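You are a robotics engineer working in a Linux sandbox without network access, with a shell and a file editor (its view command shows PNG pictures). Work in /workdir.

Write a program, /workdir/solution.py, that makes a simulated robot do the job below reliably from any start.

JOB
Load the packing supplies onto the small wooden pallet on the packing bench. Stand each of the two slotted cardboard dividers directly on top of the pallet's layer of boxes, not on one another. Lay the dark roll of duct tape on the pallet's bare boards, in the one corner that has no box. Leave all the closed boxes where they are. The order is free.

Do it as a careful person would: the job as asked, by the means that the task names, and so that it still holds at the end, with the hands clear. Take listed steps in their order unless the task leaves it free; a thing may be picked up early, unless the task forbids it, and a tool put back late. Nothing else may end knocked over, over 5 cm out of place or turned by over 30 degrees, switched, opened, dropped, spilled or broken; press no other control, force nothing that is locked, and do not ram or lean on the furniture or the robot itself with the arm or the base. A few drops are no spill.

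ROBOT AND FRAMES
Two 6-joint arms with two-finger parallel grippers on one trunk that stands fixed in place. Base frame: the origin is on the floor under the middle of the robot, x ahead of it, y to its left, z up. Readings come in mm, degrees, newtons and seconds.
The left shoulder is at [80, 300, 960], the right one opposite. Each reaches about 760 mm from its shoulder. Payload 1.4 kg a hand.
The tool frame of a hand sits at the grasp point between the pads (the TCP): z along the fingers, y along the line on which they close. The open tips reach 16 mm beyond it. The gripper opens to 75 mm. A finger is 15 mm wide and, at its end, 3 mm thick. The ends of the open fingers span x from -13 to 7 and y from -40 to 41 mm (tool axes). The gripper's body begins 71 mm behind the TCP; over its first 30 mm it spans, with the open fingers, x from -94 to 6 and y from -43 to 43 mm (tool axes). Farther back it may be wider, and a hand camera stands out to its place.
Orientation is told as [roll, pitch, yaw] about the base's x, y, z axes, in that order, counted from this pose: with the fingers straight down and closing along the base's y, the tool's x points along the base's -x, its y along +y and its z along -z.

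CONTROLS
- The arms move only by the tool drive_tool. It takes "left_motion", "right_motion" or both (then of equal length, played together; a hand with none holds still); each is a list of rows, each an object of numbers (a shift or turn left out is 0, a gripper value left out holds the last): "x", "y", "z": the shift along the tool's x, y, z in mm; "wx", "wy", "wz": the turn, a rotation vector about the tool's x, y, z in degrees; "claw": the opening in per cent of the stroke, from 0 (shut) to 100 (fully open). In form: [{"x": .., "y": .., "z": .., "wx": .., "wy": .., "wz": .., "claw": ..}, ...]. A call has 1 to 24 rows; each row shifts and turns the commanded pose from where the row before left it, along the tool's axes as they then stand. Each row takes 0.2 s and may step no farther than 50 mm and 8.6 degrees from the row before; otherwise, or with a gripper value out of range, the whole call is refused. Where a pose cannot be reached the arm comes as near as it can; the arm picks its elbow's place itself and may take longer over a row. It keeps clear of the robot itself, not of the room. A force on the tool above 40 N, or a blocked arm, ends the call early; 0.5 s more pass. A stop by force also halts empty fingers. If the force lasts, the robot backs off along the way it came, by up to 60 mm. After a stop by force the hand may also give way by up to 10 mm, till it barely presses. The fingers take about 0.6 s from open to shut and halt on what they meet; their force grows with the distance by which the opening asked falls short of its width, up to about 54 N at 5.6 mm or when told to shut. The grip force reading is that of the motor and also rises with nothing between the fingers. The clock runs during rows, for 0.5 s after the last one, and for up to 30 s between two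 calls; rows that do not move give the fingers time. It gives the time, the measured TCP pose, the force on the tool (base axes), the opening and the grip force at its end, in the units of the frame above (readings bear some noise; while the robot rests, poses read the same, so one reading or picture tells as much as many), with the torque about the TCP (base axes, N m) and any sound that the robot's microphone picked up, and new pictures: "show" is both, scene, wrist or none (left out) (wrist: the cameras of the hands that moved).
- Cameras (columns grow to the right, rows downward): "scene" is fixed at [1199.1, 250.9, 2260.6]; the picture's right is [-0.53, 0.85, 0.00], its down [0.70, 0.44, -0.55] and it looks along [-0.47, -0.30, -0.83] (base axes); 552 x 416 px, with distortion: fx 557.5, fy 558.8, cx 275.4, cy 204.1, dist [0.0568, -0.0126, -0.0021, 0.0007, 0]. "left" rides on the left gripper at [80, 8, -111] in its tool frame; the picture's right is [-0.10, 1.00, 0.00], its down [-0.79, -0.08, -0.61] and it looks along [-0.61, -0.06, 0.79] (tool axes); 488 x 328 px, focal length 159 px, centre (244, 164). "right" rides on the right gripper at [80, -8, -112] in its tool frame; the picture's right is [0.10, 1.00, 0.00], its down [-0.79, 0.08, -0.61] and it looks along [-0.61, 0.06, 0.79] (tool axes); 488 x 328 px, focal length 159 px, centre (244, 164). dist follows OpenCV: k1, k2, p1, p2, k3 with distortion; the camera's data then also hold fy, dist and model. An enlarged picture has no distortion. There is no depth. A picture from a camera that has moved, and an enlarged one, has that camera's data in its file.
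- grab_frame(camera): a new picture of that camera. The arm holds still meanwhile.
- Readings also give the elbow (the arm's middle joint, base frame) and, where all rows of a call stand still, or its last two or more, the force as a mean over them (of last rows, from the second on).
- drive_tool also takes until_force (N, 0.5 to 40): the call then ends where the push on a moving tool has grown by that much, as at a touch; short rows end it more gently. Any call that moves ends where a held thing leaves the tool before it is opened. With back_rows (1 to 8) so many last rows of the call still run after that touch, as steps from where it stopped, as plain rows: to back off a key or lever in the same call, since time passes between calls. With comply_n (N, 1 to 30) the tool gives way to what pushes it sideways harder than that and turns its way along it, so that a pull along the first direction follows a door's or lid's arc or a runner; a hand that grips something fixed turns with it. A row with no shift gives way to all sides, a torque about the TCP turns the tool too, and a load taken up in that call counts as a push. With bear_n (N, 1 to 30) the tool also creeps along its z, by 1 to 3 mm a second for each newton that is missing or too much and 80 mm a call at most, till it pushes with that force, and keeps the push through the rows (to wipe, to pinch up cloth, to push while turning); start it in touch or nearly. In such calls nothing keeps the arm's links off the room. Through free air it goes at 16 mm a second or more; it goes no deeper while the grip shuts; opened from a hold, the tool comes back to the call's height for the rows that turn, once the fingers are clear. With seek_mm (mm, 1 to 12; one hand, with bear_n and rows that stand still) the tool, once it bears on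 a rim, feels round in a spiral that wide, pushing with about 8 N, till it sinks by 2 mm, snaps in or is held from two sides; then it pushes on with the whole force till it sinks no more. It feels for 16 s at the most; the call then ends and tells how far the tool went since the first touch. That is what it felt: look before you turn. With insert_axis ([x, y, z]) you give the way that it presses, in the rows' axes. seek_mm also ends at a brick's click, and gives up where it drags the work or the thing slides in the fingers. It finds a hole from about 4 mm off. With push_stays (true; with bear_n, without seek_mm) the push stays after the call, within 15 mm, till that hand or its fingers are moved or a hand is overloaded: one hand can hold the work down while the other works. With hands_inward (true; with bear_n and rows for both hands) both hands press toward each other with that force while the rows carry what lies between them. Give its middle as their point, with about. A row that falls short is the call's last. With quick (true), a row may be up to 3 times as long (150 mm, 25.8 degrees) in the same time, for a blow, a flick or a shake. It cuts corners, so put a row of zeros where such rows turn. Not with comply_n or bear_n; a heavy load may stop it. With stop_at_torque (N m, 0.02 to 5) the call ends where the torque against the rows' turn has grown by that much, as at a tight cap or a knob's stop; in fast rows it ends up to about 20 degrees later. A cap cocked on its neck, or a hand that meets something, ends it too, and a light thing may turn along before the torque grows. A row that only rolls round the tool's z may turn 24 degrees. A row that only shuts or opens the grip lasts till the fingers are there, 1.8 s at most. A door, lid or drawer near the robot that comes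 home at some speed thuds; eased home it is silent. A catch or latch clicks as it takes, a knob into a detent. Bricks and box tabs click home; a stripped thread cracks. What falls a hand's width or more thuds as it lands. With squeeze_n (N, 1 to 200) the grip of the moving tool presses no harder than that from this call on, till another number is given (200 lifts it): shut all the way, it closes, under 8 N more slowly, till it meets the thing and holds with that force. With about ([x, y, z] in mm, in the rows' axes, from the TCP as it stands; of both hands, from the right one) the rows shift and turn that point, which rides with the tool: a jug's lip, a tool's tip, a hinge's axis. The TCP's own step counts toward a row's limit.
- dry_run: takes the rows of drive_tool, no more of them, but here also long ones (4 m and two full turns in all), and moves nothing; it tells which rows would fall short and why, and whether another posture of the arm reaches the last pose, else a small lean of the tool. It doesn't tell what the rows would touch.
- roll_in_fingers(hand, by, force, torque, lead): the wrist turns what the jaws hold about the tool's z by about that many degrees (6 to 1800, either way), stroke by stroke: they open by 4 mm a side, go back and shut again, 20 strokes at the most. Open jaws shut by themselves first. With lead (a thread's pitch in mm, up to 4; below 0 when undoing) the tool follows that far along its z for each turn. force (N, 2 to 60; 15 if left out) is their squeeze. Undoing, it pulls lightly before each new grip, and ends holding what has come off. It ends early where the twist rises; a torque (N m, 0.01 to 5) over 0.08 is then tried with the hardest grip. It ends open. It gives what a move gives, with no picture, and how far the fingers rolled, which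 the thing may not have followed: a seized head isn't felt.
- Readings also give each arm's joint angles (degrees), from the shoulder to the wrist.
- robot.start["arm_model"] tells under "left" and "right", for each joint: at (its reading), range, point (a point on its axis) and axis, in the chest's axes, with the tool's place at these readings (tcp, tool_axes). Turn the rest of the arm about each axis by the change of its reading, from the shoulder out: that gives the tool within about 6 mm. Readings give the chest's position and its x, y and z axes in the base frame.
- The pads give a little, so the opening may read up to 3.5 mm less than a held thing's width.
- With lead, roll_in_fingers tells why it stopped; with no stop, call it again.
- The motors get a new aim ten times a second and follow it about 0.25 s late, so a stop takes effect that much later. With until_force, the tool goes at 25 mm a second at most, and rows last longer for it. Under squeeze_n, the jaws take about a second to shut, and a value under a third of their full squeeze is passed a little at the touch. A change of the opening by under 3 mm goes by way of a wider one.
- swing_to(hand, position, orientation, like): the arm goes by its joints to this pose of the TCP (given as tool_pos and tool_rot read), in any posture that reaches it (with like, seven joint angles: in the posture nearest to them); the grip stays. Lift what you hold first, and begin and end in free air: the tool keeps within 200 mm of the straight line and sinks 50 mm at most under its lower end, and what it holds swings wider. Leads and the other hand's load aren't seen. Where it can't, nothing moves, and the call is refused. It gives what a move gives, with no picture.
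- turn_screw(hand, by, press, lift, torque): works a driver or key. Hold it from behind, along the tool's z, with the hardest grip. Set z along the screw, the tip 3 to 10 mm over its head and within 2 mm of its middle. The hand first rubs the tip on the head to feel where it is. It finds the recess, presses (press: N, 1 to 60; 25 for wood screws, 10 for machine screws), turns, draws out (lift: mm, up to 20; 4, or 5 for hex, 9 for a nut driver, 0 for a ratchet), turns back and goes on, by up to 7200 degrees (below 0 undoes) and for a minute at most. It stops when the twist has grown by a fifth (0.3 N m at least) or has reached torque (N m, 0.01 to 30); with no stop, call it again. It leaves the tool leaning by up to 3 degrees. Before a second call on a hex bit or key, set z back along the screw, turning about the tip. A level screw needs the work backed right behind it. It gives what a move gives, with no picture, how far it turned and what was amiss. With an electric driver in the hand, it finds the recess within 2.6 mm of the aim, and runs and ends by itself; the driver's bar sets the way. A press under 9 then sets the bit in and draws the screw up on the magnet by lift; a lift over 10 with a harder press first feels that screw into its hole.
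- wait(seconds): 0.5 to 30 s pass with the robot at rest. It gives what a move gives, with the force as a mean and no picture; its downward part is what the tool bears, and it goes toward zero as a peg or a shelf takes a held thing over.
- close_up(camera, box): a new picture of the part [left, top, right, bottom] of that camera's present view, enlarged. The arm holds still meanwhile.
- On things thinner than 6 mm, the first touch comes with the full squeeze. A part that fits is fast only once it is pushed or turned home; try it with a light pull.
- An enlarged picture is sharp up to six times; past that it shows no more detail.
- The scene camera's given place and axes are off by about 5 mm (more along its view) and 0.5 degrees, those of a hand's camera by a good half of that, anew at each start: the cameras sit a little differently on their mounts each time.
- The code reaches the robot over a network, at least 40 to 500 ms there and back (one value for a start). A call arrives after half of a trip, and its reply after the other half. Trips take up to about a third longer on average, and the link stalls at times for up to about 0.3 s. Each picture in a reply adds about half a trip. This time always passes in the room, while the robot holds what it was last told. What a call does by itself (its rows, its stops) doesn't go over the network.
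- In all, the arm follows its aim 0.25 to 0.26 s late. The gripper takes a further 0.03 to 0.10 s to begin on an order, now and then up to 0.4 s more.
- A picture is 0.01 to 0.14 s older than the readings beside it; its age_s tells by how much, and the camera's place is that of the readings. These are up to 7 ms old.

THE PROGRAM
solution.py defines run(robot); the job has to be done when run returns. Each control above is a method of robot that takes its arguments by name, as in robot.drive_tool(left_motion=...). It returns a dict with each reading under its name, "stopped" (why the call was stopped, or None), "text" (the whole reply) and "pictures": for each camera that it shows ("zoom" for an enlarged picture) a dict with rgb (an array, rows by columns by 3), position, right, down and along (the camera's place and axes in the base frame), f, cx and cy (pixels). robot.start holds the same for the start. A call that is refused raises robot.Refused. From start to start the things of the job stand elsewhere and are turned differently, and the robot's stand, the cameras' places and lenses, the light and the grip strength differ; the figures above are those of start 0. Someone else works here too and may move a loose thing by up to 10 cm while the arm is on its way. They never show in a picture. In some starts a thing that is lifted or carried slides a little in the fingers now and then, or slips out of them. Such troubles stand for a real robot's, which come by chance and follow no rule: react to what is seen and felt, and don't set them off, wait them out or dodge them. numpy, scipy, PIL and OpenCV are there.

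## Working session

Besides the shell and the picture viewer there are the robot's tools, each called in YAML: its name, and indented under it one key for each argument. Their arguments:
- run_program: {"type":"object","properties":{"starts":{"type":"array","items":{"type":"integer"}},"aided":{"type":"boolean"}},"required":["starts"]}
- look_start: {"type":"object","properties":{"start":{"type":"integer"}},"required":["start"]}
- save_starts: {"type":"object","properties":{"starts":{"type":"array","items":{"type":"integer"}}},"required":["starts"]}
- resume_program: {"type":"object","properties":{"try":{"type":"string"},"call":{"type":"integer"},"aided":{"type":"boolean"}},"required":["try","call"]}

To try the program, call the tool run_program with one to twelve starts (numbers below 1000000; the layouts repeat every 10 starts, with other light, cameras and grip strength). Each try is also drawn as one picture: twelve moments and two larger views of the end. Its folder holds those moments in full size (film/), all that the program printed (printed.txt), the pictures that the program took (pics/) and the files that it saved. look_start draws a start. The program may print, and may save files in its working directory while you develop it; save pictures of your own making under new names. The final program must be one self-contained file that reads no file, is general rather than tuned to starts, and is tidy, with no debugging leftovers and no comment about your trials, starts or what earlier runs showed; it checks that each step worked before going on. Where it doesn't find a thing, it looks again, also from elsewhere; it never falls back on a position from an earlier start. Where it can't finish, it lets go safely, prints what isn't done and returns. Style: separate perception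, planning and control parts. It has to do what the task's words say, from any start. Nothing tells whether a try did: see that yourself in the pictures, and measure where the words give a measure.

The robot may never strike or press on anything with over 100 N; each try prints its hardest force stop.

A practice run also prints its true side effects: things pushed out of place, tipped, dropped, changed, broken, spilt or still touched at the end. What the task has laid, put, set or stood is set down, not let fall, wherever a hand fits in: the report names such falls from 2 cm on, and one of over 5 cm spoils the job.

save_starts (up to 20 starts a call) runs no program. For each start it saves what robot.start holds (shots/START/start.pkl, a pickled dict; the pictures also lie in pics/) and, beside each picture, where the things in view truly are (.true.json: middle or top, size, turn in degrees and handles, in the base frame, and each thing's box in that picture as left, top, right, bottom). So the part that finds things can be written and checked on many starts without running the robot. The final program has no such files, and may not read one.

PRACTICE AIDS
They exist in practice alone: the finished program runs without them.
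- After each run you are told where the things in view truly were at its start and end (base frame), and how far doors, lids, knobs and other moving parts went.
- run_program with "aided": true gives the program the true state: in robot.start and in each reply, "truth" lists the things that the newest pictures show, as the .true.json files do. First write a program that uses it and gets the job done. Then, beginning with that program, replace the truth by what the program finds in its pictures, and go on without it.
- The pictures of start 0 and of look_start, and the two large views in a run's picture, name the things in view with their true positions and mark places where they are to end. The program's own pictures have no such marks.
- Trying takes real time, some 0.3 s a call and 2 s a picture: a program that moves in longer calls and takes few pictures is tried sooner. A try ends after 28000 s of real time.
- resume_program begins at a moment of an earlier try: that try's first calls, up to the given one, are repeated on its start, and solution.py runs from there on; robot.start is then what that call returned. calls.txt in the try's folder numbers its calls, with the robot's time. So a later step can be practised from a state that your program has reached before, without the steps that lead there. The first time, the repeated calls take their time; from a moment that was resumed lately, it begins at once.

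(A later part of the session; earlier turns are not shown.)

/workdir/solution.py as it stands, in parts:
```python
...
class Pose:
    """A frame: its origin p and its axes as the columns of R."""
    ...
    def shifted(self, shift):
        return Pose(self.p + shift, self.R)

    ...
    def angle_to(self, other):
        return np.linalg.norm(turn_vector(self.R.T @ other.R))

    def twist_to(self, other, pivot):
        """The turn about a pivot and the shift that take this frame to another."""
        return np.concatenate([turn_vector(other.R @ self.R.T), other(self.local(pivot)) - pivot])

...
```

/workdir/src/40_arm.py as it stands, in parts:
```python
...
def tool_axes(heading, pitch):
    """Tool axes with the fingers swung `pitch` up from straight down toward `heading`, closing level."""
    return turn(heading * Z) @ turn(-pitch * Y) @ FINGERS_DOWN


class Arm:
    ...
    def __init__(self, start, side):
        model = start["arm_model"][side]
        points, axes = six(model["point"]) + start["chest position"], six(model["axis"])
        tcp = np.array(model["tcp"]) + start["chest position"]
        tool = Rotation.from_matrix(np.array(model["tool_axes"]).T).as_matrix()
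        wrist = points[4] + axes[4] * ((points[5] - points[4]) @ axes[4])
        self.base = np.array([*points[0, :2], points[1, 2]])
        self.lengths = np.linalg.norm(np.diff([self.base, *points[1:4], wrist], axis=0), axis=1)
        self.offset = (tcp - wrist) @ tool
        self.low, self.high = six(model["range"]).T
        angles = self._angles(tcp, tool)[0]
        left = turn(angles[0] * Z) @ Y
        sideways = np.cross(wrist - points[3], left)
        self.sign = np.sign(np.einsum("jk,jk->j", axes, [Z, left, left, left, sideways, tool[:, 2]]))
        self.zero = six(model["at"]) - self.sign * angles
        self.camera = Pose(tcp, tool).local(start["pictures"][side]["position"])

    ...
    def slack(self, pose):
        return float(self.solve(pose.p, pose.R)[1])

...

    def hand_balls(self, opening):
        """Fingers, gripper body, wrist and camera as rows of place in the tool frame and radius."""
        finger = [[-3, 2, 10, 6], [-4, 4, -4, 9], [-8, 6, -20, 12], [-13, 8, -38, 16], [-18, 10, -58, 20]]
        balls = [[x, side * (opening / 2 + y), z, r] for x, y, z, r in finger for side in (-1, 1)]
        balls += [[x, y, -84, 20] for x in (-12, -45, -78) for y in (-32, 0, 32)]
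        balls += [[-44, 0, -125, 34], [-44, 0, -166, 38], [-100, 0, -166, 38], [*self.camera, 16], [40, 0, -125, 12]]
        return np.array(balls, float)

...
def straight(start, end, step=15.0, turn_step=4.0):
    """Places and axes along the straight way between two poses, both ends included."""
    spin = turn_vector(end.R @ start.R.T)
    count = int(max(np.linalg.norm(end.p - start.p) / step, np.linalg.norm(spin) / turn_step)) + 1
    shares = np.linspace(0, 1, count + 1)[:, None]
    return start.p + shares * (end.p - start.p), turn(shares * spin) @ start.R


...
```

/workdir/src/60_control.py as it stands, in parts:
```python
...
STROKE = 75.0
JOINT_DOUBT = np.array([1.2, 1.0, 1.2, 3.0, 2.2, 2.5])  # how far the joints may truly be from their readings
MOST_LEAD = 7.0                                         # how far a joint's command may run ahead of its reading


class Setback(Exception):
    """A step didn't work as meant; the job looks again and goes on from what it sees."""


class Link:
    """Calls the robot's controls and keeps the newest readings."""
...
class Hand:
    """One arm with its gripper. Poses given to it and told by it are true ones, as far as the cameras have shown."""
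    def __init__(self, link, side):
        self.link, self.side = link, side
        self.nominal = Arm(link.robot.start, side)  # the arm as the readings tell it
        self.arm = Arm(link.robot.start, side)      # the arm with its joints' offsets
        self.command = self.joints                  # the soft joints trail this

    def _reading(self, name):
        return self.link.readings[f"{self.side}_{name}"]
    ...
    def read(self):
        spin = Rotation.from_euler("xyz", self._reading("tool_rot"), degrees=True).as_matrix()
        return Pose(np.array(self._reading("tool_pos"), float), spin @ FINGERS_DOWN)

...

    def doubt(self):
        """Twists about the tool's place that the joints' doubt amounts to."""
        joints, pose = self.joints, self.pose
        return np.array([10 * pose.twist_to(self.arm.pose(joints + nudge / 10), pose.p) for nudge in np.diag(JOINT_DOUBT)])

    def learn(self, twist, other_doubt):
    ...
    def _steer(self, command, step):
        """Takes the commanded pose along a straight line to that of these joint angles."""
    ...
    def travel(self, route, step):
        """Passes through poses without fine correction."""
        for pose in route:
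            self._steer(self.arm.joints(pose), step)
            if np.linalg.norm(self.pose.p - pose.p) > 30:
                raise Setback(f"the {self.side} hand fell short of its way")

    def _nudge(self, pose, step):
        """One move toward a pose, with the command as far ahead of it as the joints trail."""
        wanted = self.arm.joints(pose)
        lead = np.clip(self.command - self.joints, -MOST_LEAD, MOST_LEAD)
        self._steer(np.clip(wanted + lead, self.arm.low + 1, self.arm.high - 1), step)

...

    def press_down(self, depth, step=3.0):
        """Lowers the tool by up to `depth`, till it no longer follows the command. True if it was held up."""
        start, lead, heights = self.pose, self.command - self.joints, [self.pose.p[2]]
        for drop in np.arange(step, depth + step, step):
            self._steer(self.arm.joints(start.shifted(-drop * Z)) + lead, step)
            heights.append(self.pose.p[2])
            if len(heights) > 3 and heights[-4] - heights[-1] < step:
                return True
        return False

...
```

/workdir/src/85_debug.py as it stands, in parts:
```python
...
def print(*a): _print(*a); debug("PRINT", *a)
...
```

```bash
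cd /workdir && sed 's/ jr \[[^]]*\]//' runs/009_start1/printed.txt | sed -E 's/ +/ /g' | head -102
```

```text
[-18.37 36.61 57.66 15.73 89.64 -0.12] 37.37011451345387
start 9.1 c [0. 0. 0. 0. 0. 0.] q [-0.23 -0.82 0.38 0.24 -0.41 -0.15] dp [-3.3 0.5 4.9]
wait 11.7 c [0. 0. 0. 0. 0. 0.] q [-0.21 -0.84 0.38 0.26 -0.39 -0.14] dp [-3.3 0.3 5. ]
wait 14.3 c [0. 0. 0. 0. 0. 0.] q [-0.2 -0.82 0.38 0.24 -0.37 -0.13] dp [-3.2 0.2 4.9]
j1 15.2 c [0. 0.3 0. 0. 0. 0. ] q [-0.2 -0.5 0.13 0.17 -0.37 -0.13] dp [-2. 0.6 3.7]
j1 16.0 c [0. 0.6 0. 0. 0. 0. ] q [-0.14 -0.33 0.33 -0. -0.31 -0.15] dp [-1.4 0.3 0.9]
j1 16.8 c [0. 0.9 0. 0. 0. 0. ] q [-0.21 0.59 -0.1 0.31 -0.48 -0.15] dp [ 0.4 1.2 -6.7]
j1 17.6 c [0. 1.2 0. 0. 0. 0. ] q [-0.21 0.67 -0.13 0.27 -0.48 -0.15] dp [ 0.7 1.3 -7.1]
j1 18.5 c [0. 1.5 0. 0. 0. 0. ] q [-0.22 0.75 -0.15 -0. -0.48 -0.19] dp [ 1.4 1.7 -6.9]
j1 19.3 c [0. 1.8 0. 0. 0. 0. ] q [-0.19 0.82 0.08 -0.1 -0.46 -0.14] dp [ 1.5 1.4 -9.1]
j1 20.1 c [0. 1.5 0. 0. 0. 0. ] q [-0.22 0.92 0.01 -0.03 -0.49 -0.15] dp [ 1.6 1.7 -9.9]
j1 21.0 c [0. 1.2 0. 0. 0. 0. ] q [-0.2 0.93 -0.11 0.09 -0.48 -0.11] dp [ 1.6 1.5 -9.4]
j1 21.8 c [0. 0.9 0. 0. 0. 0. ] q [-0.21 0.81 0.08 0.01 -0.48 -0.15] dp [ 1.2 1.5 -9.4]
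j1 22.6 c [0. 0.6 0. 0. 0. 0. ] q [-0.17 0.78 0.06 0.16 -0.35 -0.1 ] dp [ 0.9 1.3 -9.5]
j1 23.5 c [0. 0.3 0. 0. 0. 0. ] q [-0.17 0.8 -0.04 0.24 -0.35 -0.14] dp [ 0.9 1.4 -9.2]
j1 24.3 c [0. 0. 0. 0. 0. 0.] q [-0.19 0.76 -0.01 0.26 -0.47 -0.07] dp [ 0.8 1.1 -9. ]
j1 25.2 c [ 0. -0.3 0. 0. 0. 0. ] q [-0.18 0.77 -0.16 0.29 -0.46 -0.1 ] dp [ 1. 1.1 -8.1]
j1 26.2 c [ 0. -0.6 0. 0. 0. 0. ] q [-0.13 0.63 -0.21 0.38 -0.42 -0.09] dp [ 0.7 0.6 -6.5]
j1 27.1 c [ 0. -0.9 0. 0. 0. 0. ] q [-0.21 -0.18 -0.03 0.21 -0.48 -0.14] dp [-1.1 0.7 1.4]
j1 28.0 c [ 0. -1.2 0. 0. 0. 0. ] q [-0.12 -0.6 0.31 0.08 -0.01 -0.04] dp [-2.3 0.6 3.6]
j1 28.8 c [ 0. -1.5 0. 0. 0. 0. ] q [-0.07 -0.61 0.25 0.17 0.03 -0.02] dp [-2.3 0.2 4. ]
j1 29.6 c [ 0. -1.8 0. 0. 0. 0. ] q [-0.02 -0.87 0.2 0.07 0.08 -0.04] dp [-2.5 -0.3 7.5]
j1 30.4 c [ 0. -1.5 0. 0. 0. 0. ] q [-0.04 -0.89 0.35 -0.06 0.06 -0.01] dp [-2.5 -0.2 7. ]
j1 31.3 c [ 0. -1.2 0. 0. 0. 0. ] q [-0.07 -0.88 0.3 0.09 0.02 0.01] dp [-2.8 0. 6.8]
j1 32.1 c [ 0. -0.9 0. 0. 0. 0. ] q [-0.06 -0.92 0.35 -0.03 0.05 -0.05] dp [-2.7 -0. 7.2]
j1 32.9 c [ 0. -0.6 0. 0. 0. 0. ] q [ 0.01 -0.99 0.66 -0.17 0.11 0.01] dp [-2.8 -0.7 6. ]
j1 33.8 c [ 0. -0.3 0. 0. 0. 0. ] q [-0.01 -0.96 0.64 -0.19 0.09 -0. ] dp [-2.7 -0.5 5.8]
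j1 34.6 c [0. 0. 0. 0. 0. 0.] q [-0.12 -0.93 0.6 -0.17 -0.02 -0. ] dp [-2.9 0.4 5.8]
j2 35.5 c [0. 0. 0.5 0. 0. 0. ] q [-0.02 -0.72 0.4 0.22 0.08 -0.01] dp [-2.7 -0.4 3.7]
j2 36.3 c [0. 0. 1. 0. 0. 0.] q [-0. -0.67 0.79 0.08 0.1 -0. ] dp [-2.8 -0.6 0.6]
j2 37.2 c [0. 0. 1.5 0. 0. 0. ] q [-0.06 -0.63 2.13 -0.51 -0.05 -0.03] dp [-3.5 -0.6 -8.5]
j2 38.0 c [0. 0. 2. 0. 0. 0.] q [-0.08 -0.6 2.2 0.1 -0.07 -0.04] dp [ -4.9 -0.9 -11.5]
j2 38.9 c [0. 0. 2.5 0. 0. 0. ] q [-0.2 -0.48 3.06 -0.28 -0.1 0.03] dp [ -5.6 0.1 -18.3]
j2 39.8 c [0. 0. 3. 0. 0. 0.] q [-0.04 -0.46 3.04 -0.18 -0.03 -0.07] dp [ -5.3 -1.3 -18.7]
j2 40.6 c [0. 0. 2.5 0. 0. 0. ] q [-0.09 -0.48 3.03 -0.15 -0.08 -0.05] dp [ -5.5 -1. -18.5]
j2 41.4 c [0. 0. 2. 0. 0. 0.] q [-0.04 -0.45 2.29 0.36 0.07 -0.07] dp [ -5.3 -1. -14.8]
j2 42.3 c [0. 0. 1.5 0. 0. 0. ] q [-0.06 -0.45 2.23 0.22 0.04 0.04] dp [ -4.9 -0.9 -13.8]
j2 43.1 c [0. 0. 1. 0. 0. 0.] q [ 0.03 -0.55 1.3 0.35 0.12 0.08] dp [-3.7 -1.3 -5.8]
j2 43.9 c [0. 0. 0.5 0. 0. 0. ] q [ 0.02 -0.56 0.96 0.5 0.12 0. ] dp [-3.6 -1.1 -3.5]
j2 44.8 c [0. 0. 0. 0. 0. 0.] q [-0.03 -0.54 0.65 0.28 -0.04 0.06] dp [-2.7 -0.7 -0.5]
j2 45.6 c [ 0. 0. -0.5 0. 0. 0. ] q [-0.05 -0.54 0.35 -0.41 0.04 0.05] dp [-1. 0.3 4.5]
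j2 46.4 c [ 0. 0. -1. 0. 0. 0.] q [-0.06 -0.55 0.08 -0.23 -0.07 0.02] dp [-1. 0.2 6.1]
j2 47.2 c [ 0. 0. -1.5 0. 0. 0. ] q [-0.05 -0.59 -0.46 0.06 0.03 0.12] dp [-1. 0.2 9.9]
j2 48.1 c [ 0. 0. -2. 0. 0. 0.] q [-0.04 -0.56 -0.63 -0.41 0.05 0.06] dp [ 0.2 0.6 12.6]
j2 48.9 c [ 0. 0. -2.5 0. 0. 0. ] q [-0.06 -0.63 -2.33 0.26 0.13 0.03] dp [ 0.4 1.2 24.6]
j2 49.8 c [ 0. 0. -3. 0. 0. 0.] q [-0.03 -0.6 -2.45 0.35 0.05 0.07] dp [ 0.6 0.7 24.9]
j2 50.6 c [ 0. 0. -2.5 0. 0. 0. ] q [-0.15 -0.56 -2.37 -0.07 -0.06 0.03] dp [ 1.1 1.9 25.4]
j2 51.4 c [ 0. 0. -2. 0. 0. 0.] q [ 0. -0.6 -2.02 0.22 -0.01 0.05] dp [ 0.6 0.1 21.9]
j2 52.2 c [ 0. 0. -1.5 0. 0. 0. ] q [-0.02 -0.56 -0.93 -0.42 0.07 0.07] dp [ 0.6 0.6 15. ]
j2 53.1 c [ 0. 0. -1. 0. 0. 0.] q [ 0.02 -0.48 -1.07 -0.04 0.11 0.05] dp [ 0.3 0.2 14. ]
j2 53.9 c [ 0. 0. -0.5 0. 0. 0. ] q [ 0.02 -0.52 -0.28 -0.2 0.11 0.08] dp [-0.4 -0.1 8.6]
j2 54.8 c [0. 0. 0. 0. 0. 0.] q [-0.11 -0.46 0.03 0.24 -0.13 0.06] dp [-1.8 0.3 3.9]
j3 55.6 c [0. 0. 0. 0.5 0. 0. ] q [-0.04 -0.43 -0.05 0.28 0.05 0.06] dp [-1.6 0. 4. ]
j3 56.4 c [0. 0. 0. 1. 0. 0.] q [-0.1 -0.51 0.13 0.48 -0.01 0.07] dp [-2.6 0.2 2.7]
j3 57.2 c [0. 0. 0. 1.5 0. 0. ] q [-0.15 -0.42 0.32 1.3 0.03 0.08] dp [-4.6 0.3 -2.8]
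j3 58.1 c [0. 0. 0. 2. 0. 0.] q [-0.07 -0.44 0.31 1.63 0.12 0.08] dp [-5.1 -0.6 -3.7]
j3 58.9 c [0. 0. 0. 2.5 0. 0. ] q [-0.06 -0.36 -0.04 2.6 0.03 0.08] dp [-6.4 -1.4 -5.3]
j3 59.8 c [0. 0. 0. 3. 0. 0.] q [ 0.01 -0.34 -0.09 2.63 0.1 0.06] dp [-6.2 -1.9 -5.2]
j3 60.8 c [0. 0. 0. 2.5 0. 0. ] q [ 0.05 -0.37 0.46 2.11 0.03 0.12] dp [-5.7 -2.5 -7.4]
j3 61.6 c [0. 0. 0. 2. 0. 0.] q [ 0.01 -0.39 0.18 2.41 0.09 0.1 ] dp [-6.2 -2. -6. ]
j3 62.5 c [0. 0. 0. 1.5 0. 0. ] q [ 0.04 -0.47 0.35 2.12 0.13 0.08] dp [-5.9 -2.1 -5.5]
j3 63.3 c [0. 0. 0. 1. 0. 0.] q [ 0.09 -0.35 -0.09 1.94 0.16 0.13] dp [-4.5 -2.1 -2.6]
j3 64.1 c [0. 0. 0. 0.5 0. 0. ] q [-0.06 -0.51 0.21 1.5 0.12 0.11] dp [-4.8 -0.6 -1.7]
j3 65.0 c [0. 0. 0. 0. 0. 0.] q [-0.02 -0.39 0.08 0.51 0.05 0.16] dp [-2.1 -0.4 1.7]
j3 65.8 c [ 0. 0. 0. -0.5 0. 0. ] q [ 0.06 -0.44 0.07 0.27 0.13 0.16] dp [-1.5 -0.9 3.2]
j3 66.6 c [ 0. 0. 0. -1. 0. 0.] q [-0.04 -0.37 0.26 -1.19 -0.06 0.16] dp [1.2 0.5 6.3]
j3 67.5 c [ 0. 0. 0. -1.5 0. 0. ] q [ 0.02 -0.4 0.26 -1.26 -0.01 0.14] dp [1.4 0.1 6.9]
j3 68.3 c [ 0. 0. 0. -2. 0. 0.] q [-0.01 -0.41 0.26 -1.76 0.07 0.13] dp [2.2 0.9 8.8]
j3 69.1 c [ 0. 0. 0. -2.5 0. 0. ] q [ 0.03 -0.36 0.19 -2.03 0.01 0.11] dp [3.1 0.6 9.9]
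j3 70.0 c [ 0. 0. 0. -3. 0. 0.] q [ 0.1 -0.32 0.01 -2.29 0.17 0.14] dp [ 4. 0.6 11.9]
j3 70.8 c [ 0. 0. 0. -2.5 0. 0. ] q [ 0. -0.32 0.13 -2.41 -0.02 0.14] dp [ 3.9 1.1 11.4]
j3 71.6 c [ 0. 0. 0. -2. 0. 0.] q [-0.01 -0.45 0.32 -2.07 -0.02 0.1 ] dp [ 2.7 0.8 10. ]
j3 72.4 c [ 0. 0. 0. -1.5 0. 0. ] q [ 0.02 -0.33 0.29 -1.96 0. 0.11] dp [2.9 0.6 8.5]
j3 73.3 c [ 0. 0. 0. -1. 0. 0.] q [ 0.01 -0.37 0.25 -1.08 -0.02 0.14] dp [1.1 0.1 6. ]
j3 74.1 c [ 0. 0. 0. -0.5 0. 0. ] q [ 0.01 -0.33 0.17 -0.93 -0.01 0.11] dp [1. 0.1 5.7]
j3 75.0 c [0. 0. 0. 0. 0. 0.] q [ 0.06 -0.39 0.19 -0.3 0.03 0.16] dp [-0.3 -0.8 3.8]
back 77.1 c [0. 0. 0. 0. 0. 0.] q [ 0.13 0.32 0.81 -0.74 0.29 0.22] dp [ 1.3 -0.4 -7.3]
wait 78.7 c [0. 0. 0. 0. 0. 0.] q [ 0.13 0.33 0.78 -0.71 0.29 0.22] dp [ 1.3 -0.4 -7.2]
dith 81.5 c [0. 0. 0. 0. 0. 0.] q [ 0.08 0.09 0.98 -0.37 -0.02 0.03] dp [-0.1 -1.1 -7.5]
back 84.0 c [0. 0. 0. 0. 0. 0.] q [-0.27 0.41 0.58 0.11 -0.05 0.44] dp [-1. 2.3 -9.4]
wait 85.7 c [0. 0. 0. 0. 0. 0.] q [-0.24 0.43 0.5 0.17 -0.02 0.45] dp [-0.9 2.1 -9.2]
dith 88.5 c [0. 0. 0. 0. 0. 0.] q [ 0.03 0.01 0.4 -0.02 -0.2 0.15] dp [-0.2 -1.1 -3.3]
back 90.6 c [0. 0. 0. 0. 0. 0.] q [-0.19 0.16 0.06 0.17 0.13 -0.1 ] dp [-0.9 2.4 -2.9]
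wait 92.2 c [0. 0. 0. 0. 0. 0.] q [-0.11 -0.07 0.46 -0.09 0.2 -0.08] dp [-1.2 1.6 -2.6]
dith 95.0 c [0. 0. 0. 0. 0. 0.] q [ 0.05 0.04 -0.43 0.49 -0.01 -0.22] dp [-0.2 -0.5 1.2]
back 97.5 c [0. 0. 0. 0. 0. 0.] q [-0.2 0.08 0.54 -0.32 0.42 0.45] dp [-0.9 3. -4. ]
wait 99.1 c [0. 0. 0. 0. 0. 0.] q [-0.19 0.1 0.5 -0.31 0.43 0.45] dp [-0.8 2.9 -4. ]
dith 102.0 c [0. 0. 0. 0. 0. 0.] q [-0.02 0.02 0.61 -0.33 0.15 0.16] dp [-0.3 0.5 -3.9]
back 106.5 c [0. 0. 0. 0. 0. 0.] q [-0.13 -1. 0.8 -0.31 0.15 0.13] dp [-3.2 0.8 5.4]
wait 108.1 c [0. 0. 0. 0. 0. 0.] q [-0.14 -0.98 0.79 -0.2 0.14 0.09] dp [-3.4 0.9 5. ]
dith 110.9 c [0. 0. 0. 0. 0. 0.] q [ 0.04 -0.26 0.87 -0.51 -0.13 -0.16] dp [-0.5 -0.9 -2.3]
back 114.3 c [0. 0. 0. 0. 0. 0.] q [ 0.18 -1.2 0.54 0.35 0.09 0.53] dp [-3.4 -3.4 7.2]
wait 115.9 c [0. 0. 0. 0. 0. 0.] q [ 0.19 -1.19 0.58 0.3 0.19 0.57] dp [-3.4 -3.2 7. ]
dith 118.7 c [0. 0. 0. 0. 0. 0.] q [ 0.15 -0.23 0.47 -0.14 0.23 0.12] dp [-0.5 -1.3 -0.8]
back 121.6 c [0. 0. 0. 0. 0. 0.] q [-0.1 -1.01 0.89 -0.57 -0.06 -0.23] dp [-2.6 0.3 5.9]
wait 123.2 c [0. 0. 0. 0. 0. 0.] q [-0.09 -1.03 0.93 -0.6 -0.05 -0.22] dp [-2.6 0.2 5.8]
dith 126.0 c [0. 0. 0. 0. 0. 0.] q [-0.02 -0.1 -0.12 0.12 0.01 -0.14] dp [-0.4 0.2 1.6]
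back 128.5 c [0. 0. 0. 0. 0. 0.] q [ 0.04 -0.72 0.5 -0.28 0.08 -0.29] dp [-1.7 -0.5 4.8]
wait 130.1 c [0. 0. 0. 0. 0. 0.] q [ 0.01 -0.7 0.55 -0.35 0.15 -0.26] dp [-1.7 0. 4.4]
dith 133.0 c [0. 0. 0. 0. 0. 0.] q [ 0.06 -0.01 -0.07 0.38 0.14 0.12] dp [-0.6 -0.6 -0.7]
0 [-18.37 36.61 57.66 15.73 89.64 -0.12] 37.37011451345387 every row is in reach
4 [-18.37 37.89 55.38 16.74 89.64 -0.12] 33.61982540245805 every row is in reach
```

```bash
cd /workdir && python3 - <<'E'
import re
p='src/60_control.py'; s=open(p).read()
s=s.replace('''JOINT_DOUBT = np.array([1.2, 1.0, 1.2, 3.0, 2.2, 2.5])  # how far the joints may truly be from their readings
MOST_LEAD = 7.0                                         # how far a joint's command may run ahead of its reading
''','''JOINT_DOUBT = np.array([1.2, 1.0, 1.2, 3.0, 2.2, 2.5])  # how far the joints may truly be from their readings
FRICTION = np.array([0.2, 0.7, 0.4, 0.45, 0.2, 0.25])   # how far a joint trails its command while it moves
MOST_SAG = np.array([1.5, 3.0, 2.5, 5.5, 3.0, 3.0])     # how far weight may hold a joint off its command
FINE_JOINTS = [0, 3, 4, 5]                              # shoulder and elbow stick and jump; these don't
''')
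s=s.replace('''        self.command = self.joints                  # the soft joints trail this
''','''        self.command = self.joints                  # the soft joints trail this
        self.sag = np.zeros(6)                      # by this much apart from friction
''')
s=s.replace('''    def doubt(self):
        """Twists about the tool's place that the joints' doubt amounts to."""
        joints, pose = self.joints, self.pose
        return np.array([10 * pose.twist_to(self.arm.pose(joints + nudge / 10), pose.p) for nudge in np.diag(JOINT_DOUBT)])
''','''    def doubt(self):
        """Twists about the tool's place that the joints' doubt amounts to."""
        return self.arm.twists(self.joints) * JOINT_DOUBT[:, None]
''')
a=s.index('    def _nudge('); b=s.index('    def press_down(')
s=s[:a]+'''    def _move_joints(self, wanted, step):
        """One move toward joint angles, with the command as far beyond them as the joints will trail."""
        before = self.joints
        self.sag = np.clip(self.sag, self.command - before - FRICTION, self.command - before + FRICTION)
        self.sag = np.clip(self.sag, -MOST_SAG, MOST_SAG)
        lead = self.sag + np.clip(2 * (wanted - before), -FRICTION, FRICTION)
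        self._steer(np.clip(wanted + lead, self.arm.low + 1, self.arm.high - 1), step)
        moved = self.joints - before
        felt = self.command - self.joints - FRICTION * np.sign(moved)
        self.sag = np.where(np.abs(moved) > 1.0, (self.sag + felt) / 2, self.sag)

    def _nudge(self, pose, step):
        """One move toward a pose; if the wrist is about in its place, the fine joints alone make it."""
        joints, wanted = self.joints, self.arm.joints(pose)
        trimmed, weight = joints.copy(), np.array([0.7, 0.7, 0.7, 1, 1, 1])
        error = self.pose.twist_to(pose, self.pose.p) * weight
        trimmed[FINE_JOINTS] += np.linalg.lstsq((self.arm.twists(joints)[FINE_JOINTS] * weight).T, error, rcond=None)[0]
        self._move_joints(trimmed if miss(self.arm.pose(trimmed), pose) < 4 else wanted, step)

    def reach(self, pose, within, stride=25.0):
        """Goes straight to a pose in strides, correcting after each. Gives the miss."""
        if self.arm.slack(pose) < 0:
            raise Setback(f"the {self.side} hand can't reach that far")
        for p, R in list(zip(*straight(self.pose, pose, stride, turn_step=stride / 3)))[1:-1]:
            self._nudge(Pose(p, R), stride / 2.5)
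        for _ in range(6):
            if miss(self.pose, pose) < within:
                break
            self._nudge(pose, stride / 2.5)
        return miss(self.pose, pose)

'''+s[b:]
s=s.replace('''class Setback(''','''def miss(a, b):
    """How far two poses are apart for the work at hand, to which a few degrees don't matter."""
    return np.linalg.norm(a.p - b.p) + 2 * max(a.angle_to(b) - 2.5, 0)


class Setback(''')
open(p,'w').write(s)
p='src/40_arm.py'; s=open(p).read()
s=s.replace('''        self.camera = Pose(''','''        self.low[2] = self.zero[2] + 9  # the arm's own control falters with a straight elbow
        self.camera = Pose(''')
s=s.replace('''    def hand_balls(''','''    def twists(self, joints):
        """For each joint, the twist about the tool's place that one degree of it makes."""
        pose = self.pose(joints)
        return np.array([10 * pose.twist_to(self.pose(joints + nudge), pose.p) for nudge in np.eye(6) / 10])

    def hand_balls(''')
open(p,'w').write(s)
E
cat src/10*.py src/20*.py src/30*.py src/40*.py src/50*.py src/60*.py > solution.py && cat >> solution.py <<'E'

np.set_printoptions(precision=1, suppress=True, linewidth=200)
def debug(*a): pass
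def run(robot):
    link = Link(robot); h = Hand(link, "left")
    print(h.arm.zero, h.arm.sign, h.arm.low, h.arm.offset, h.arm.lengths)
    h.travel([Pose(np.array([300., 420, 1250]), tool_axes(20, 60)), Pose(np.array([600., 480, 1230]), tool_axes(18, 75))], 28)
    P = Pose(np.array([685., 505, 1080]), tool_axes(18, 70))
    h.travel([P], 10)
    rng = np.random.default_rng(1)
    def old(pose, step):
        h._steer(h.arm.joints(pose) + np.clip(h.command - h.joints, -7, 7), step)
    targets = [P.shifted(rng.uniform([-25, -8, -15], [0, 8, 15])) for _ in range(14)]
    for name, nudge in (("new", h._nudge), ("old", old)):
        for T in targets:
            d = T.p - h.pose.p; out = []
            for k in range(6):
                nudge(T, 8); out.append(f"{h.pose.p - T.p} {h.pose.angle_to(T):.1f}")
                if miss(h.pose, T) < 2.5: break
            print(name, d, "|", " ".join(out))
E
python3 -m py_compile solution.py
```

```text
(no output)
```

run_program:
  starts: [1,11]
  aided: true

```text
start 1: the program ran to its end; ended at 86 s after 79 calls; force stops 0; side effects: none; picture: runs/010_start1/film.png
truly, at the start (base frame, mm): small cardboard divider middle [520.0, 230.0, 1085.0], turned -90.0 degrees; pallet stack top [610.0, -250.0, 1070.0], turned -90.0 degrees; small cardboard divider middle [520.0, 229.0, 935.0], turned -90.0 degrees; duct tape middle [729.0, 265.0, 994.0], turned -75.0 degrees; free pallet corner top [475.0, -50.0, 960.0], turned -90.0 degrees; cardboard box middle [476.0, -448.0, 1015.0], turned -90.0 degrees; cardboard box middle [476.0, -250.0, 1015.0], turned -90.0 degrees; cardboard box middle [610.0, -448.0, 1015.0], turned -90.0 degrees; cardboard box middle [610.0, -250.0, 1015.0],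 turned -91.0 degrees; small wooden pallet middle [610.0, -250.0, 910.0], turned -90.0 degrees; cardboard box middle [730.0, 230.0, 915.0], turned -90.0 degrees
truly, at the end (base frame, mm): small cardboard divider middle [520.0, 230.0, 1085.0], turned -90.0 degrees; pallet stack top [610.0, -250.0, 1070.0], turned -90.0 degrees; small cardboard divider middle [520.0, 229.0, 935.0], turned -90.0 degrees; duct tape middle [729.0, 265.0, 994.0], turned -75.0 degrees; free pallet corner top [475.0, -50.0, 960.0], turned -90.0 degrees; cardboard box middle [476.0, -448.0, 1015.0], turned -90.0 degrees; cardboard box middle [476.0, -250.0, 1015.0], turned -90.0 degrees; cardboard box middle [730.0, 230.0, 915.0], turned -90.0 degrees; cardboard case middle [860.0, 750.0, 985.0], turned -90.0 degrees; cardboard box middle [610.0, -448.0, 1015.0], turned -90.0 degrees; cardboard box middle [610.0, -250.0, 1015.0], turned -91.0 degrees; small wooden pallet middle [610.0, -250.0, 910.0], turned -90.0 degrees
[  0.   -0.   13.8 -13.8  90.    0. ] [-1.  1.  1.  1.  1. -1.] [-148.   -88.    22.8  -88.     2.  -118. ] [ 44.   -0.1 166.4] [ 20.  264.  252.2  74. ]
new [ -8.3   5.3 -12.7] | [ 1.3 -0.2  4.9] 2.7 [  1.5  -0.  -10.5] 1.2 [ 0.1 -0.3 -1.7] 0.3
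new [10.8 -9.9 10.1] | [-1.7 -0.5 -0.2] 2.5
new [-1.3  2.   4. ] | [ 0.3  2.3 -2.2] 2.9 [ 1.7 -0.3 -1.5] 3.1 [ 1.6  1.7 -0.7] 3.4 [ 2.  -0.4 -2. ] 3.2 [-2.2  1.1 14.6] 1.9 [ 0.6 -1.1 -5.8] 0.8
new [-20.6   6.7   5.4] | [ 1.2  0.  -3.3] 0.4 [ 2.5  0.5 -1.9] 0.2 [ 2.9  0.5 -1.4] 0.5 [ 2.3  0.8 -2.3] 0.7 [ 3.1  0.5 -1.7] 0.8 [ 2.8  0.7 -4.5] 0.8
new [ 4.7 -0.2 -2.5] | [-1.5  0.3  1.2] 0.3
new [  4.6 -10.8   1.8] | [ 0.7 -0.3  2.1] 0.8
new [-6.9  2.4  8.3] | [ 1.3 -0.6 -1.8] 0.1
new [0.6 4.2 8.7] | [ 1.9  1.3 -0.6] 1.8
new [ 15.1   2.5 -12.6] | [ 1.5 -0.7  2.8] 0.7 [-0.9  0.8  1.6] 0.1
new [-16.2  -9.8  11.3] | [-0.   1.6  0.6] 0.3
new [  6.   -2.3 -11. ] | [-0.3 -1.1  2.9] 0.6 [-3.1  0.4  0.9] 0.5 [-2.1 -1.8  3.3] 0.2 [-3.3 -0.3  1.9] 0.5 [-2.  -1.5  4.9] 0.3 [ 0.5  0.8 -2.6] 0.4
new [ 6.   7.1 11.4] | [-1.  -1.1  0.3] 2.8
new [-17.4  -0.2 -14. ] | [ 1.8  0.5 -6.2] 0.4 [ 0.2 -0.4 -3.1] 0.5 [ 1.9  0.6 -0.6] 0.4
new [-1.3  1.2 12.4] | [-0.8 -1.2  4.1] 0.5 [-3.3 -0.8  0.4] 0.7 [-2.4 -0.4  1.9] 0.3 [-3.1 -1.3  0.1] 0.7 [-2.3  0.   1.9] 0.3 [-3.2 -0.6 -1.6] 0.6
old [ 14.4   5.5 -19.7] | [-2.2 -0.7  3.2] 0.4 [ 1.5 -0.1  6.4] 1.0 [ 0.9 -0.1  1.5] 0.3
old [ 10.  -10.1   6.9] | [-0.8  3.6 -4.6] 0.2 [ 0.1 -0.9  1.4] 0.3
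old [-3.1  2.4  2.4] | [ 2.2 -1.3 -7.8] 0.9 [ 0.8  0.3 -8.7] 0.6 [ 0.4 -0.8  2.3] 0.1
old [-20.4   6.4  -2.7] | [-0.6  0.2 -1.9] 0.6
old [ 8.1  0.3 -5.1] | [-5.  -1.1 13.8] 1.0 [ 0.2  0.3 -1.4] 0.1
old [  2.9 -10.8   4.4] | [1.2 2.7 2.9] 0.8 [1.1 0.3 0.7] 0.4
old [-7.3  1.8  9.7] | [  3.2  -1.7 -14.2] 1.3 [-0.2 -0.9 -3.9] 0.9 [-0.5 -1.7  1.9] 0.3 [-0.5 -0.4  1.7] 0.1
old [2.4 4.  5.2] | [-1.6 -1.5 14.6] 1.9 [-1.4  0.8  2.4] 0.3 [-0.7  0.7 -1.8] 0.3
old [ 17.7   3.1 -11.4] | [-0.   0.6 -0.7] 0.2
old [-17.1  -9.6  13.6] | [  2.3   3.4 -13. ] 1.6 [ 1.   0.3 -2.9] 0.5 [ 0.3 -0.2 -0.1] 0.1
old [  5.7  -0.5 -10.3] | [-3.3  0.6  9. ] 0.7 [-1.6 -1.9  7.7] 0.9 [ 0.5 -0.2 -3.2] 0.1 [ 1.1 -0.8 -0.3] 0.1
old [5.4 8.7 9.1] | [ 1.2 -3.   1.5] 0.2 [-0.3  1.5  1.9] 0.3
old [-18.1  -2.8 -15.6] | [  2.   -0.9 -13.5] 1.5 [ 0.5  0.7 -6.4] 0.8 [-0.3  0.7  3.9] 0.4 [-0.5  0.6  3.3] 0.4 [-1.6  0.  -1.9] 0.3
old [ 2.2  1.8 13.7] | [-0.6 -1.2 15.4] 1.9 [ 0.9 -0.6 -2.1] 0.2

start 11: the program ran to its end; ended at 87 s after 73 calls; force stops 0; side effects: none; picture: runs/010_start11/film.png
truly, at the start (base frame, mm): small cardboard divider middle [520.0, 230.0, 1085.0], turned -90.0 degrees; pallet stack top [610.0, -250.0, 1070.0], turned -90.0 degrees; small cardboard divider middle [520.0, 229.0, 935.0], turned -90.0 degrees; duct tape middle [729.0, 265.0, 994.0], turned -75.0 degrees; free pallet corner top [475.0, -50.0, 960.0], turned -90.0 degrees; cardboard box middle [476.0, -448.0, 1015.0], turned -90.0 degrees; cardboard box middle [476.0, -250.0, 1015.0], turned -90.0 degrees; cardboard box middle [610.0, -448.0, 1015.0], turned -90.0 degrees; cardboard box middle [610.0, -250.0, 1015.0], turned -91.0 degrees; small wooden pallet middle [610.0, -250.0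, 910.0], turned -90.0 degrees; cardboard box middle [730.0, 230.0, 915.0], turned -90.0 degrees
truly, at the end (base frame, mm): small cardboard divider middle [520.0, 230.0, 1085.0], turned -90.0 degrees; pallet stack top [610.0, -250.0, 1070.0], turned -90.0 degrees; small cardboard divider middle [520.0, 229.0, 935.0], turned -90.0 degrees; duct tape middle [729.0, 265.0, 994.0], turned -75.0 degrees; free pallet corner top [475.0, -50.0, 960.0], turned -90.0 degrees; cardboard box middle [476.0, -448.0, 1015.0], turned -90.0 degrees; cardboard box middle [476.0, -250.0, 1015.0], turned -90.0 degrees; cardboard box middle [730.0, 230.0, 915.0], turned -90.0 degrees; cardboard case middle [860.0, 750.0, 985.0], turned -90.0 degrees; cardboard box middle [610.0, -448.0, 1015.0], turned -90.0 degrees; cardboard box middle [610.0, -250.0, 1015.0], turned -91.0 degrees; small wooden pallet middle [610.0, -250.0, 910.0], turned -90.0 degrees
[  0.    0.   13.7 -13.8  90.    0. ] [-1.  1.  1.  1.  1. -1.] [-148.   -88.    22.7  -88.     2.  -118. ] [ 43.9  -0.  166.3] [ 20.  264.  252.3  74. ]
new [ -8.8   5.5 -11. ] | [ 0.8 -1.   5.8] 2.7 [ 0.1  0.5 -2.8] 0.5 [ 1.7  1.  -1.4] 0.2
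new [  9.2 -11.2   9.8] | [-0.3  0.   0.1] 2.7
new [-2.7  1.5  3.7] | [-0.8  1.8  5.4] 1.0 [-2.9 -1.9  0.3] 0.6 [-2.8  0.2  2.7] 0.4 [-3.8 -0.8  2.2] 0.7 [ 0.1 -0.4  1.4] 0.1
new [-20.1   6.   -1.8] | [ 1.2  0.3 -2.6] 0.8 [ 3.2  1.2 -1.1] 0.3 [ 2.1  0.8 -6.6] 0.8 [-1.2 -2.  -2.9] 0.6 [0.2 1.5 0.3] 0.6
new [ 7.3 -1.  -7.3] | [-1.2  1.4  0.3] 0.2
new [  4.3 -11.9   2.7] | [2.7 0.6 2.9] 1.5 [1.1 0.6 0.2] 0.7
new [-7.3  1.5 10.2] | [ 1.  -0.5 -1.8] 0.5
new [0.9 4.1 8.7] | [ 1.8  0.8 -0.8] 1.7
new [ 15.2   3.  -12.4] | [-2.  -0.2  2.7] 0.4 [-3.4 -0.9  4.3] 0.3 [1.6 3.4 4.4] 0.7 [-1.2  0.5 -2.7] 1.2 [ 1.1 -0.4  0.5] 0.3
new [-18.2  -8.6  12.4] | [-0.  -0.5 -2.3] 0.6
new [ 6.  -0.2 -8.1] | [-0.4 -0.2 -0.8] 0.1
new [6.9 8.1 9.6] | [ 1.  -0.4  2. ] 0.4
new [-19.4  -0.9 -15.7] | [-0.1  0.5 -0.9] 0.1
new [ 0.7  1.3 12.7] | [-0.9  0.2  3.7] 0.5 [-1.9 -1.4  0.1] 0.3
old [ 13.1   6.3 -21.4] | [-3.6 -2.9 -3. ] 1.4 [ 0.7 -0.2  0.4] 0.2
old [ 10.2 -10.    8. ] | [1.8 4.  4.6] 1.3 [-0.1  0.6  0.5] 0.2
old [-2.9  0.9  3.3] | [ 1.9 -1.6 -5.1] 0.7 [ 0.5 -0.2 -5.9] 0.8 [ 0.9 -0.1 -4.3] 0.5 [0.3 0.1 1.2] 0.2
old [-20.3   5.5  -1.6] | [-1.5 -2.2 -0.7] 0.5 [-1.9 -0.7 -1.2] 0.4
old [ 9.4  1.2 -5.8] | [-2.3  0.4 19.7] 2.1 [ 1.3  1.3 -2.7] 0.3 [ 1.2  0.9 -6.2] 0.4 [ 0.1  0.4 -7.3] 0.8 [ 0.2  0.7 -2.6] 0.5 [ 0.9  0.3 -0.7] 0.2
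old [  2.2 -10.8   3.7] | [ 0.7  1.4 -3.3] 0.1 [ 0.2  0.4 -1.4] 0.1
old [-6.4  1.7 11.8] | [ 0.4 -1.9  7.5] 1.0 [-0.7 -1.8  4. ] 0.4 [-2.  -0.1  2.9] 0.2 [-1.6  0.   4.8] 0.1 [-0.1 -1.5  4.4] 0.2 [-0.2 -0.1 -2.8] 0.2
old [2.1 3.7 9.7] | [ 1.3 -0.4 -1.4] 0.5
old [ 15.7   4.2 -11.8] | [-0.4  1.4 -0.2] 0.3
old [-16.7 -10.4  13.1] | [  2.8   3.1 -12.5] 1.7 [-0.8  0.1 -2.4] 0.6 [-0.1 -0.1 -1.4] 0.3
old [ 6.1 -0.6 -9. ] | [-1.2 -0.9 10.6] 1.3 [-1.3  0.5  6.7] 0.8 [ 0.3 -0.5  1.4] 0.3
old [6.2 8.4 7.4] | [ 0.2 -3.7 -2.3] 0.1 [ 0.6 -0.3  0.8] 0.1
old [-19.   -1.  -14.5] | [  1.9   1.  -12.8] 1.7 [ 0.6  0.3 -3.3] 0.4 [ 0.4 -0.9 -0.6] 0.3
old [ 0.2  2.7 12.4] | [-1.  -0.7  9.2] 1.3 [-2.8  0.4  7.4] 0.4 [-0.8  0.9  1.5] 0.1
```

```bash
cd /workdir && for f in runs/010*/printed.txt; do sed -E 's/ +/ /g' $f; done
```

```text
[ 0. -0. 13.8 -13.8 90. 0. ] [-1. 1. 1. 1. 1. -1.] [-148. -88. 22.8 -88. 2. -118. ] [ 44. -0.1 166.4] [ 20. 264. 252.2 74. ]
new [ -8.3 5.3 -12.7] | [ 1.3 -0.2 4.9] 2.7 [ 1.5 -0. -10.5] 1.2 [ 0.1 -0.3 -1.7] 0.3
new [10.8 -9.9 10.1] | [-1.7 -0.5 -0.2] 2.5
new [-1.3 2. 4. ] | [ 0.3 2.3 -2.2] 2.9 [ 1.7 -0.3 -1.5] 3.1 [ 1.6 1.7 -0.7] 3.4 [ 2. -0.4 -2. ] 3.2 [-2.2 1.1 14.6] 1.9 [ 0.6 -1.1 -5.8] 0.8
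new [-20.6 6.7 5.4] | [ 1.2 0. -3.3] 0.4 [ 2.5 0.5 -1.9] 0.2 [ 2.9 0.5 -1.4] 0.5 [ 2.3 0.8 -2.3] 0.7 [ 3.1 0.5 -1.7] 0.8 [ 2.8 0.7 -4.5] 0.8
new [ 4.7 -0.2 -2.5] | [-1.5 0.3 1.2] 0.3
new [ 4.6 -10.8 1.8] | [ 0.7 -0.3 2.1] 0.8
new [-6.9 2.4 8.3] | [ 1.3 -0.6 -1.8] 0.1
new [0.6 4.2 8.7] | [ 1.9 1.3 -0.6] 1.8
new [ 15.1 2.5 -12.6] | [ 1.5 -0.7 2.8] 0.7 [-0.9 0.8 1.6] 0.1
new [-16.2 -9.8 11.3] | [-0. 1.6 0.6] 0.3
new [ 6. -2.3 -11. ] | [-0.3 -1.1 2.9] 0.6 [-3.1 0.4 0.9] 0.5 [-2.1 -1.8 3.3] 0.2 [-3.3 -0.3 1.9] 0.5 [-2. -1.5 4.9] 0.3 [ 0.5 0.8 -2.6] 0.4
new [ 6. 7.1 11.4] | [-1. -1.1 0.3] 2.8
new [-17.4 -0.2 -14. ] | [ 1.8 0.5 -6.2] 0.4 [ 0.2 -0.4 -3.1] 0.5 [ 1.9 0.6 -0.6] 0.4
new [-1.3 1.2 12.4] | [-0.8 -1.2 4.1] 0.5 [-3.3 -0.8 0.4] 0.7 [-2.4 -0.4 1.9] 0.3 [-3.1 -1.3 0.1] 0.7 [-2.3 0. 1.9] 0.3 [-3.2 -0.6 -1.6] 0.6
old [ 14.4 5.5 -19.7] | [-2.2 -0.7 3.2] 0.4 [ 1.5 -0.1 6.4] 1.0 [ 0.9 -0.1 1.5] 0.3
old [ 10. -10.1 6.9] | [-0.8 3.6 -4.6] 0.2 [ 0.1 -0.9 1.4] 0.3
old [-3.1 2.4 2.4] | [ 2.2 -1.3 -7.8] 0.9 [ 0.8 0.3 -8.7] 0.6 [ 0.4 -0.8 2.3] 0.1
old [-20.4 6.4 -2.7] | [-0.6 0.2 -1.9] 0.6
old [ 8.1 0.3 -5.1] | [-5. -1.1 13.8] 1.0 [ 0.2 0.3 -1.4] 0.1
old [ 2.9 -10.8 4.4] | [1.2 2.7 2.9] 0.8 [1.1 0.3 0.7] 0.4
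old [-7.3 1.8 9.7] | [ 3.2 -1.7 -14.2] 1.3 [-0.2 -0.9 -3.9] 0.9 [-0.5 -1.7 1.9] 0.3 [-0.5 -0.4 1.7] 0.1
old [2.4 4. 5.2] | [-1.6 -1.5 14.6] 1.9 [-1.4 0.8 2.4] 0.3 [-0.7 0.7 -1.8] 0.3
old [ 17.7 3.1 -11.4] | [-0. 0.6 -0.7] 0.2
old [-17.1 -9.6 13.6] | [ 2.3 3.4 -13. ] 1.6 [ 1. 0.3 -2.9] 0.5 [ 0.3 -0.2 -0.1] 0.1
old [ 5.7 -0.5 -10.3] | [-3.3 0.6 9. ] 0.7 [-1.6 -1.9 7.7] 0.9 [ 0.5 -0.2 -3.2] 0.1 [ 1.1 -0.8 -0.3] 0.1
old [5.4 8.7 9.1] | [ 1.2 -3. 1.5] 0.2 [-0.3 1.5 1.9] 0.3
old [-18.1 -2.8 -15.6] | [ 2. -0.9 -13.5] 1.5 [ 0.5 0.7 -6.4] 0.8 [-0.3 0.7 3.9] 0.4 [-0.5 0.6 3.3] 0.4 [-1.6 0. -1.9] 0.3
old [ 2.2 1.8 13.7] | [-0.6 -1.2 15.4] 1.9 [ 0.9 -0.6 -2.1] 0.2
[ 0. 0. 13.7 -13.8 90. 0. ] [-1. 1. 1. 1. 1. -1.] [-148. -88. 22.7 -88. 2. -118. ] [ 43.9 -0. 166.3] [ 20. 264. 252.3 74. ]
new [ -8.8 5.5 -11. ] | [ 0.8 -1. 5.8] 2.7 [ 0.1 0.5 -2.8] 0.5 [ 1.7 1. -1.4] 0.2
new [ 9.2 -11.2 9.8] | [-0.3 0. 0.1] 2.7
new [-2.7 1.5 3.7] | [-0.8 1.8 5.4] 1.0 [-2.9 -1.9 0.3] 0.6 [-2.8 0.2 2.7] 0.4 [-3.8 -0.8 2.2] 0.7 [ 0.1 -0.4 1.4] 0.1
new [-20.1 6. -1.8] | [ 1.2 0.3 -2.6] 0.8 [ 3.2 1.2 -1.1] 0.3 [ 2.1 0.8 -6.6] 0.8 [-1.2 -2. -2.9] 0.6 [0.2 1.5 0.3] 0.6
new [ 7.3 -1. -7.3] | [-1.2 1.4 0.3] 0.2
new [ 4.3 -11.9 2.7] | [2.7 0.6 2.9] 1.5 [1.1 0.6 0.2] 0.7
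new [-7.3 1.5 10.2] | [ 1. -0.5 -1.8] 0.5
new [0.9 4.1 8.7] | [ 1.8 0.8 -0.8] 1.7
new [ 15.2 3. -12.4] | [-2. -0.2 2.7] 0.4 [-3.4 -0.9 4.3] 0.3 [1.6 3.4 4.4] 0.7 [-1.2 0.5 -2.7] 1.2 [ 1.1 -0.4 0.5] 0.3
new [-18.2 -8.6 12.4] | [-0. -0.5 -2.3] 0.6
new [ 6. -0.2 -8.1] | [-0.4 -0.2 -0.8] 0.1
new [6.9 8.1 9.6] | [ 1. -0.4 2. ] 0.4
new [-19.4 -0.9 -15.7] | [-0.1 0.5 -0.9] 0.1
new [ 0.7 1.3 12.7] | [-0.9 0.2 3.7] 0.5 [-1.9 -1.4 0.1] 0.3
old [ 13.1 6.3 -21.4] | [-3.6 -2.9 -3. ] 1.4 [ 0.7 -0.2 0.4] 0.2
old [ 10.2 -10. 8. ] | [1.8 4. 4.6] 1.3 [-0.1 0.6 0.5] 0.2
old [-2.9 0.9 3.3] | [ 1.9 -1.6 -5.1] 0.7 [ 0.5 -0.2 -5.9] 0.8 [ 0.9 -0.1 -4.3] 0.5 [0.3 0.1 1.2] 0.2
old [-20.3 5.5 -1.6] | [-1.5 -2.2 -0.7] 0.5 [-1.9 -0.7 -1.2] 0.4
old [ 9.4 1.2 -5.8] | [-2.3 0.4 19.7] 2.1 [ 1.3 1.3 -2.7] 0.3 [ 1.2 0.9 -6.2] 0.4 [ 0.1 0.4 -7.3] 0.8 [ 0.2 0.7 -2.6] 0.5 [ 0.9 0.3 -0.7] 0.2
old [ 2.2 -10.8 3.7] | [ 0.7 1.4 -3.3] 0.1 [ 0.2 0.4 -1.4] 0.1
old [-6.4 1.7 11.8] | [ 0.4 -1.9 7.5] 1.0 [-0.7 -1.8 4. ] 0.4 [-2. -0.1 2.9] 0.2 [-1.6 0. 4.8] 0.1 [-0.1 -1.5 4.4] 0.2 [-0.2 -0.1 -2.8] 0.2
old [2.1 3.7 9.7] | [ 1.3 -0.4 -1.4] 0.5
old [ 15.7 4.2 -11.8] | [-0.4 1.4 -0.2] 0.3
old [-16.7 -10.4 13.1] | [ 2.8 3.1 -12.5] 1.7 [-0.8 0.1 -2.4] 0.6 [-0.1 -0.1 -1.4] 0.3
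old [ 6.1 -0.6 -9. ] | [-1.2 -0.9 10.6] 1.3 [-1.3 0.5 6.7] 0.8 [ 0.3 -0.5 1.4] 0.3
old [6.2 8.4 7.4] | [ 0.2 -3.7 -2.3] 0.1 [ 0.6 -0.3 0.8] 0.1
old [-19. -1. -14.5] | [ 1.9 1. -12.8] 1.7 [ 0.6 0.3 -3.3] 0.4 [ 0.4 -0.9 -0.6] 0.3
old [ 0.2 2.7 12.4] | [-1. -0.7 9.2] 1.3 [-2.8 0.4 7.4] 0.4 [-0.8 0.9 1.5] 0.1
```

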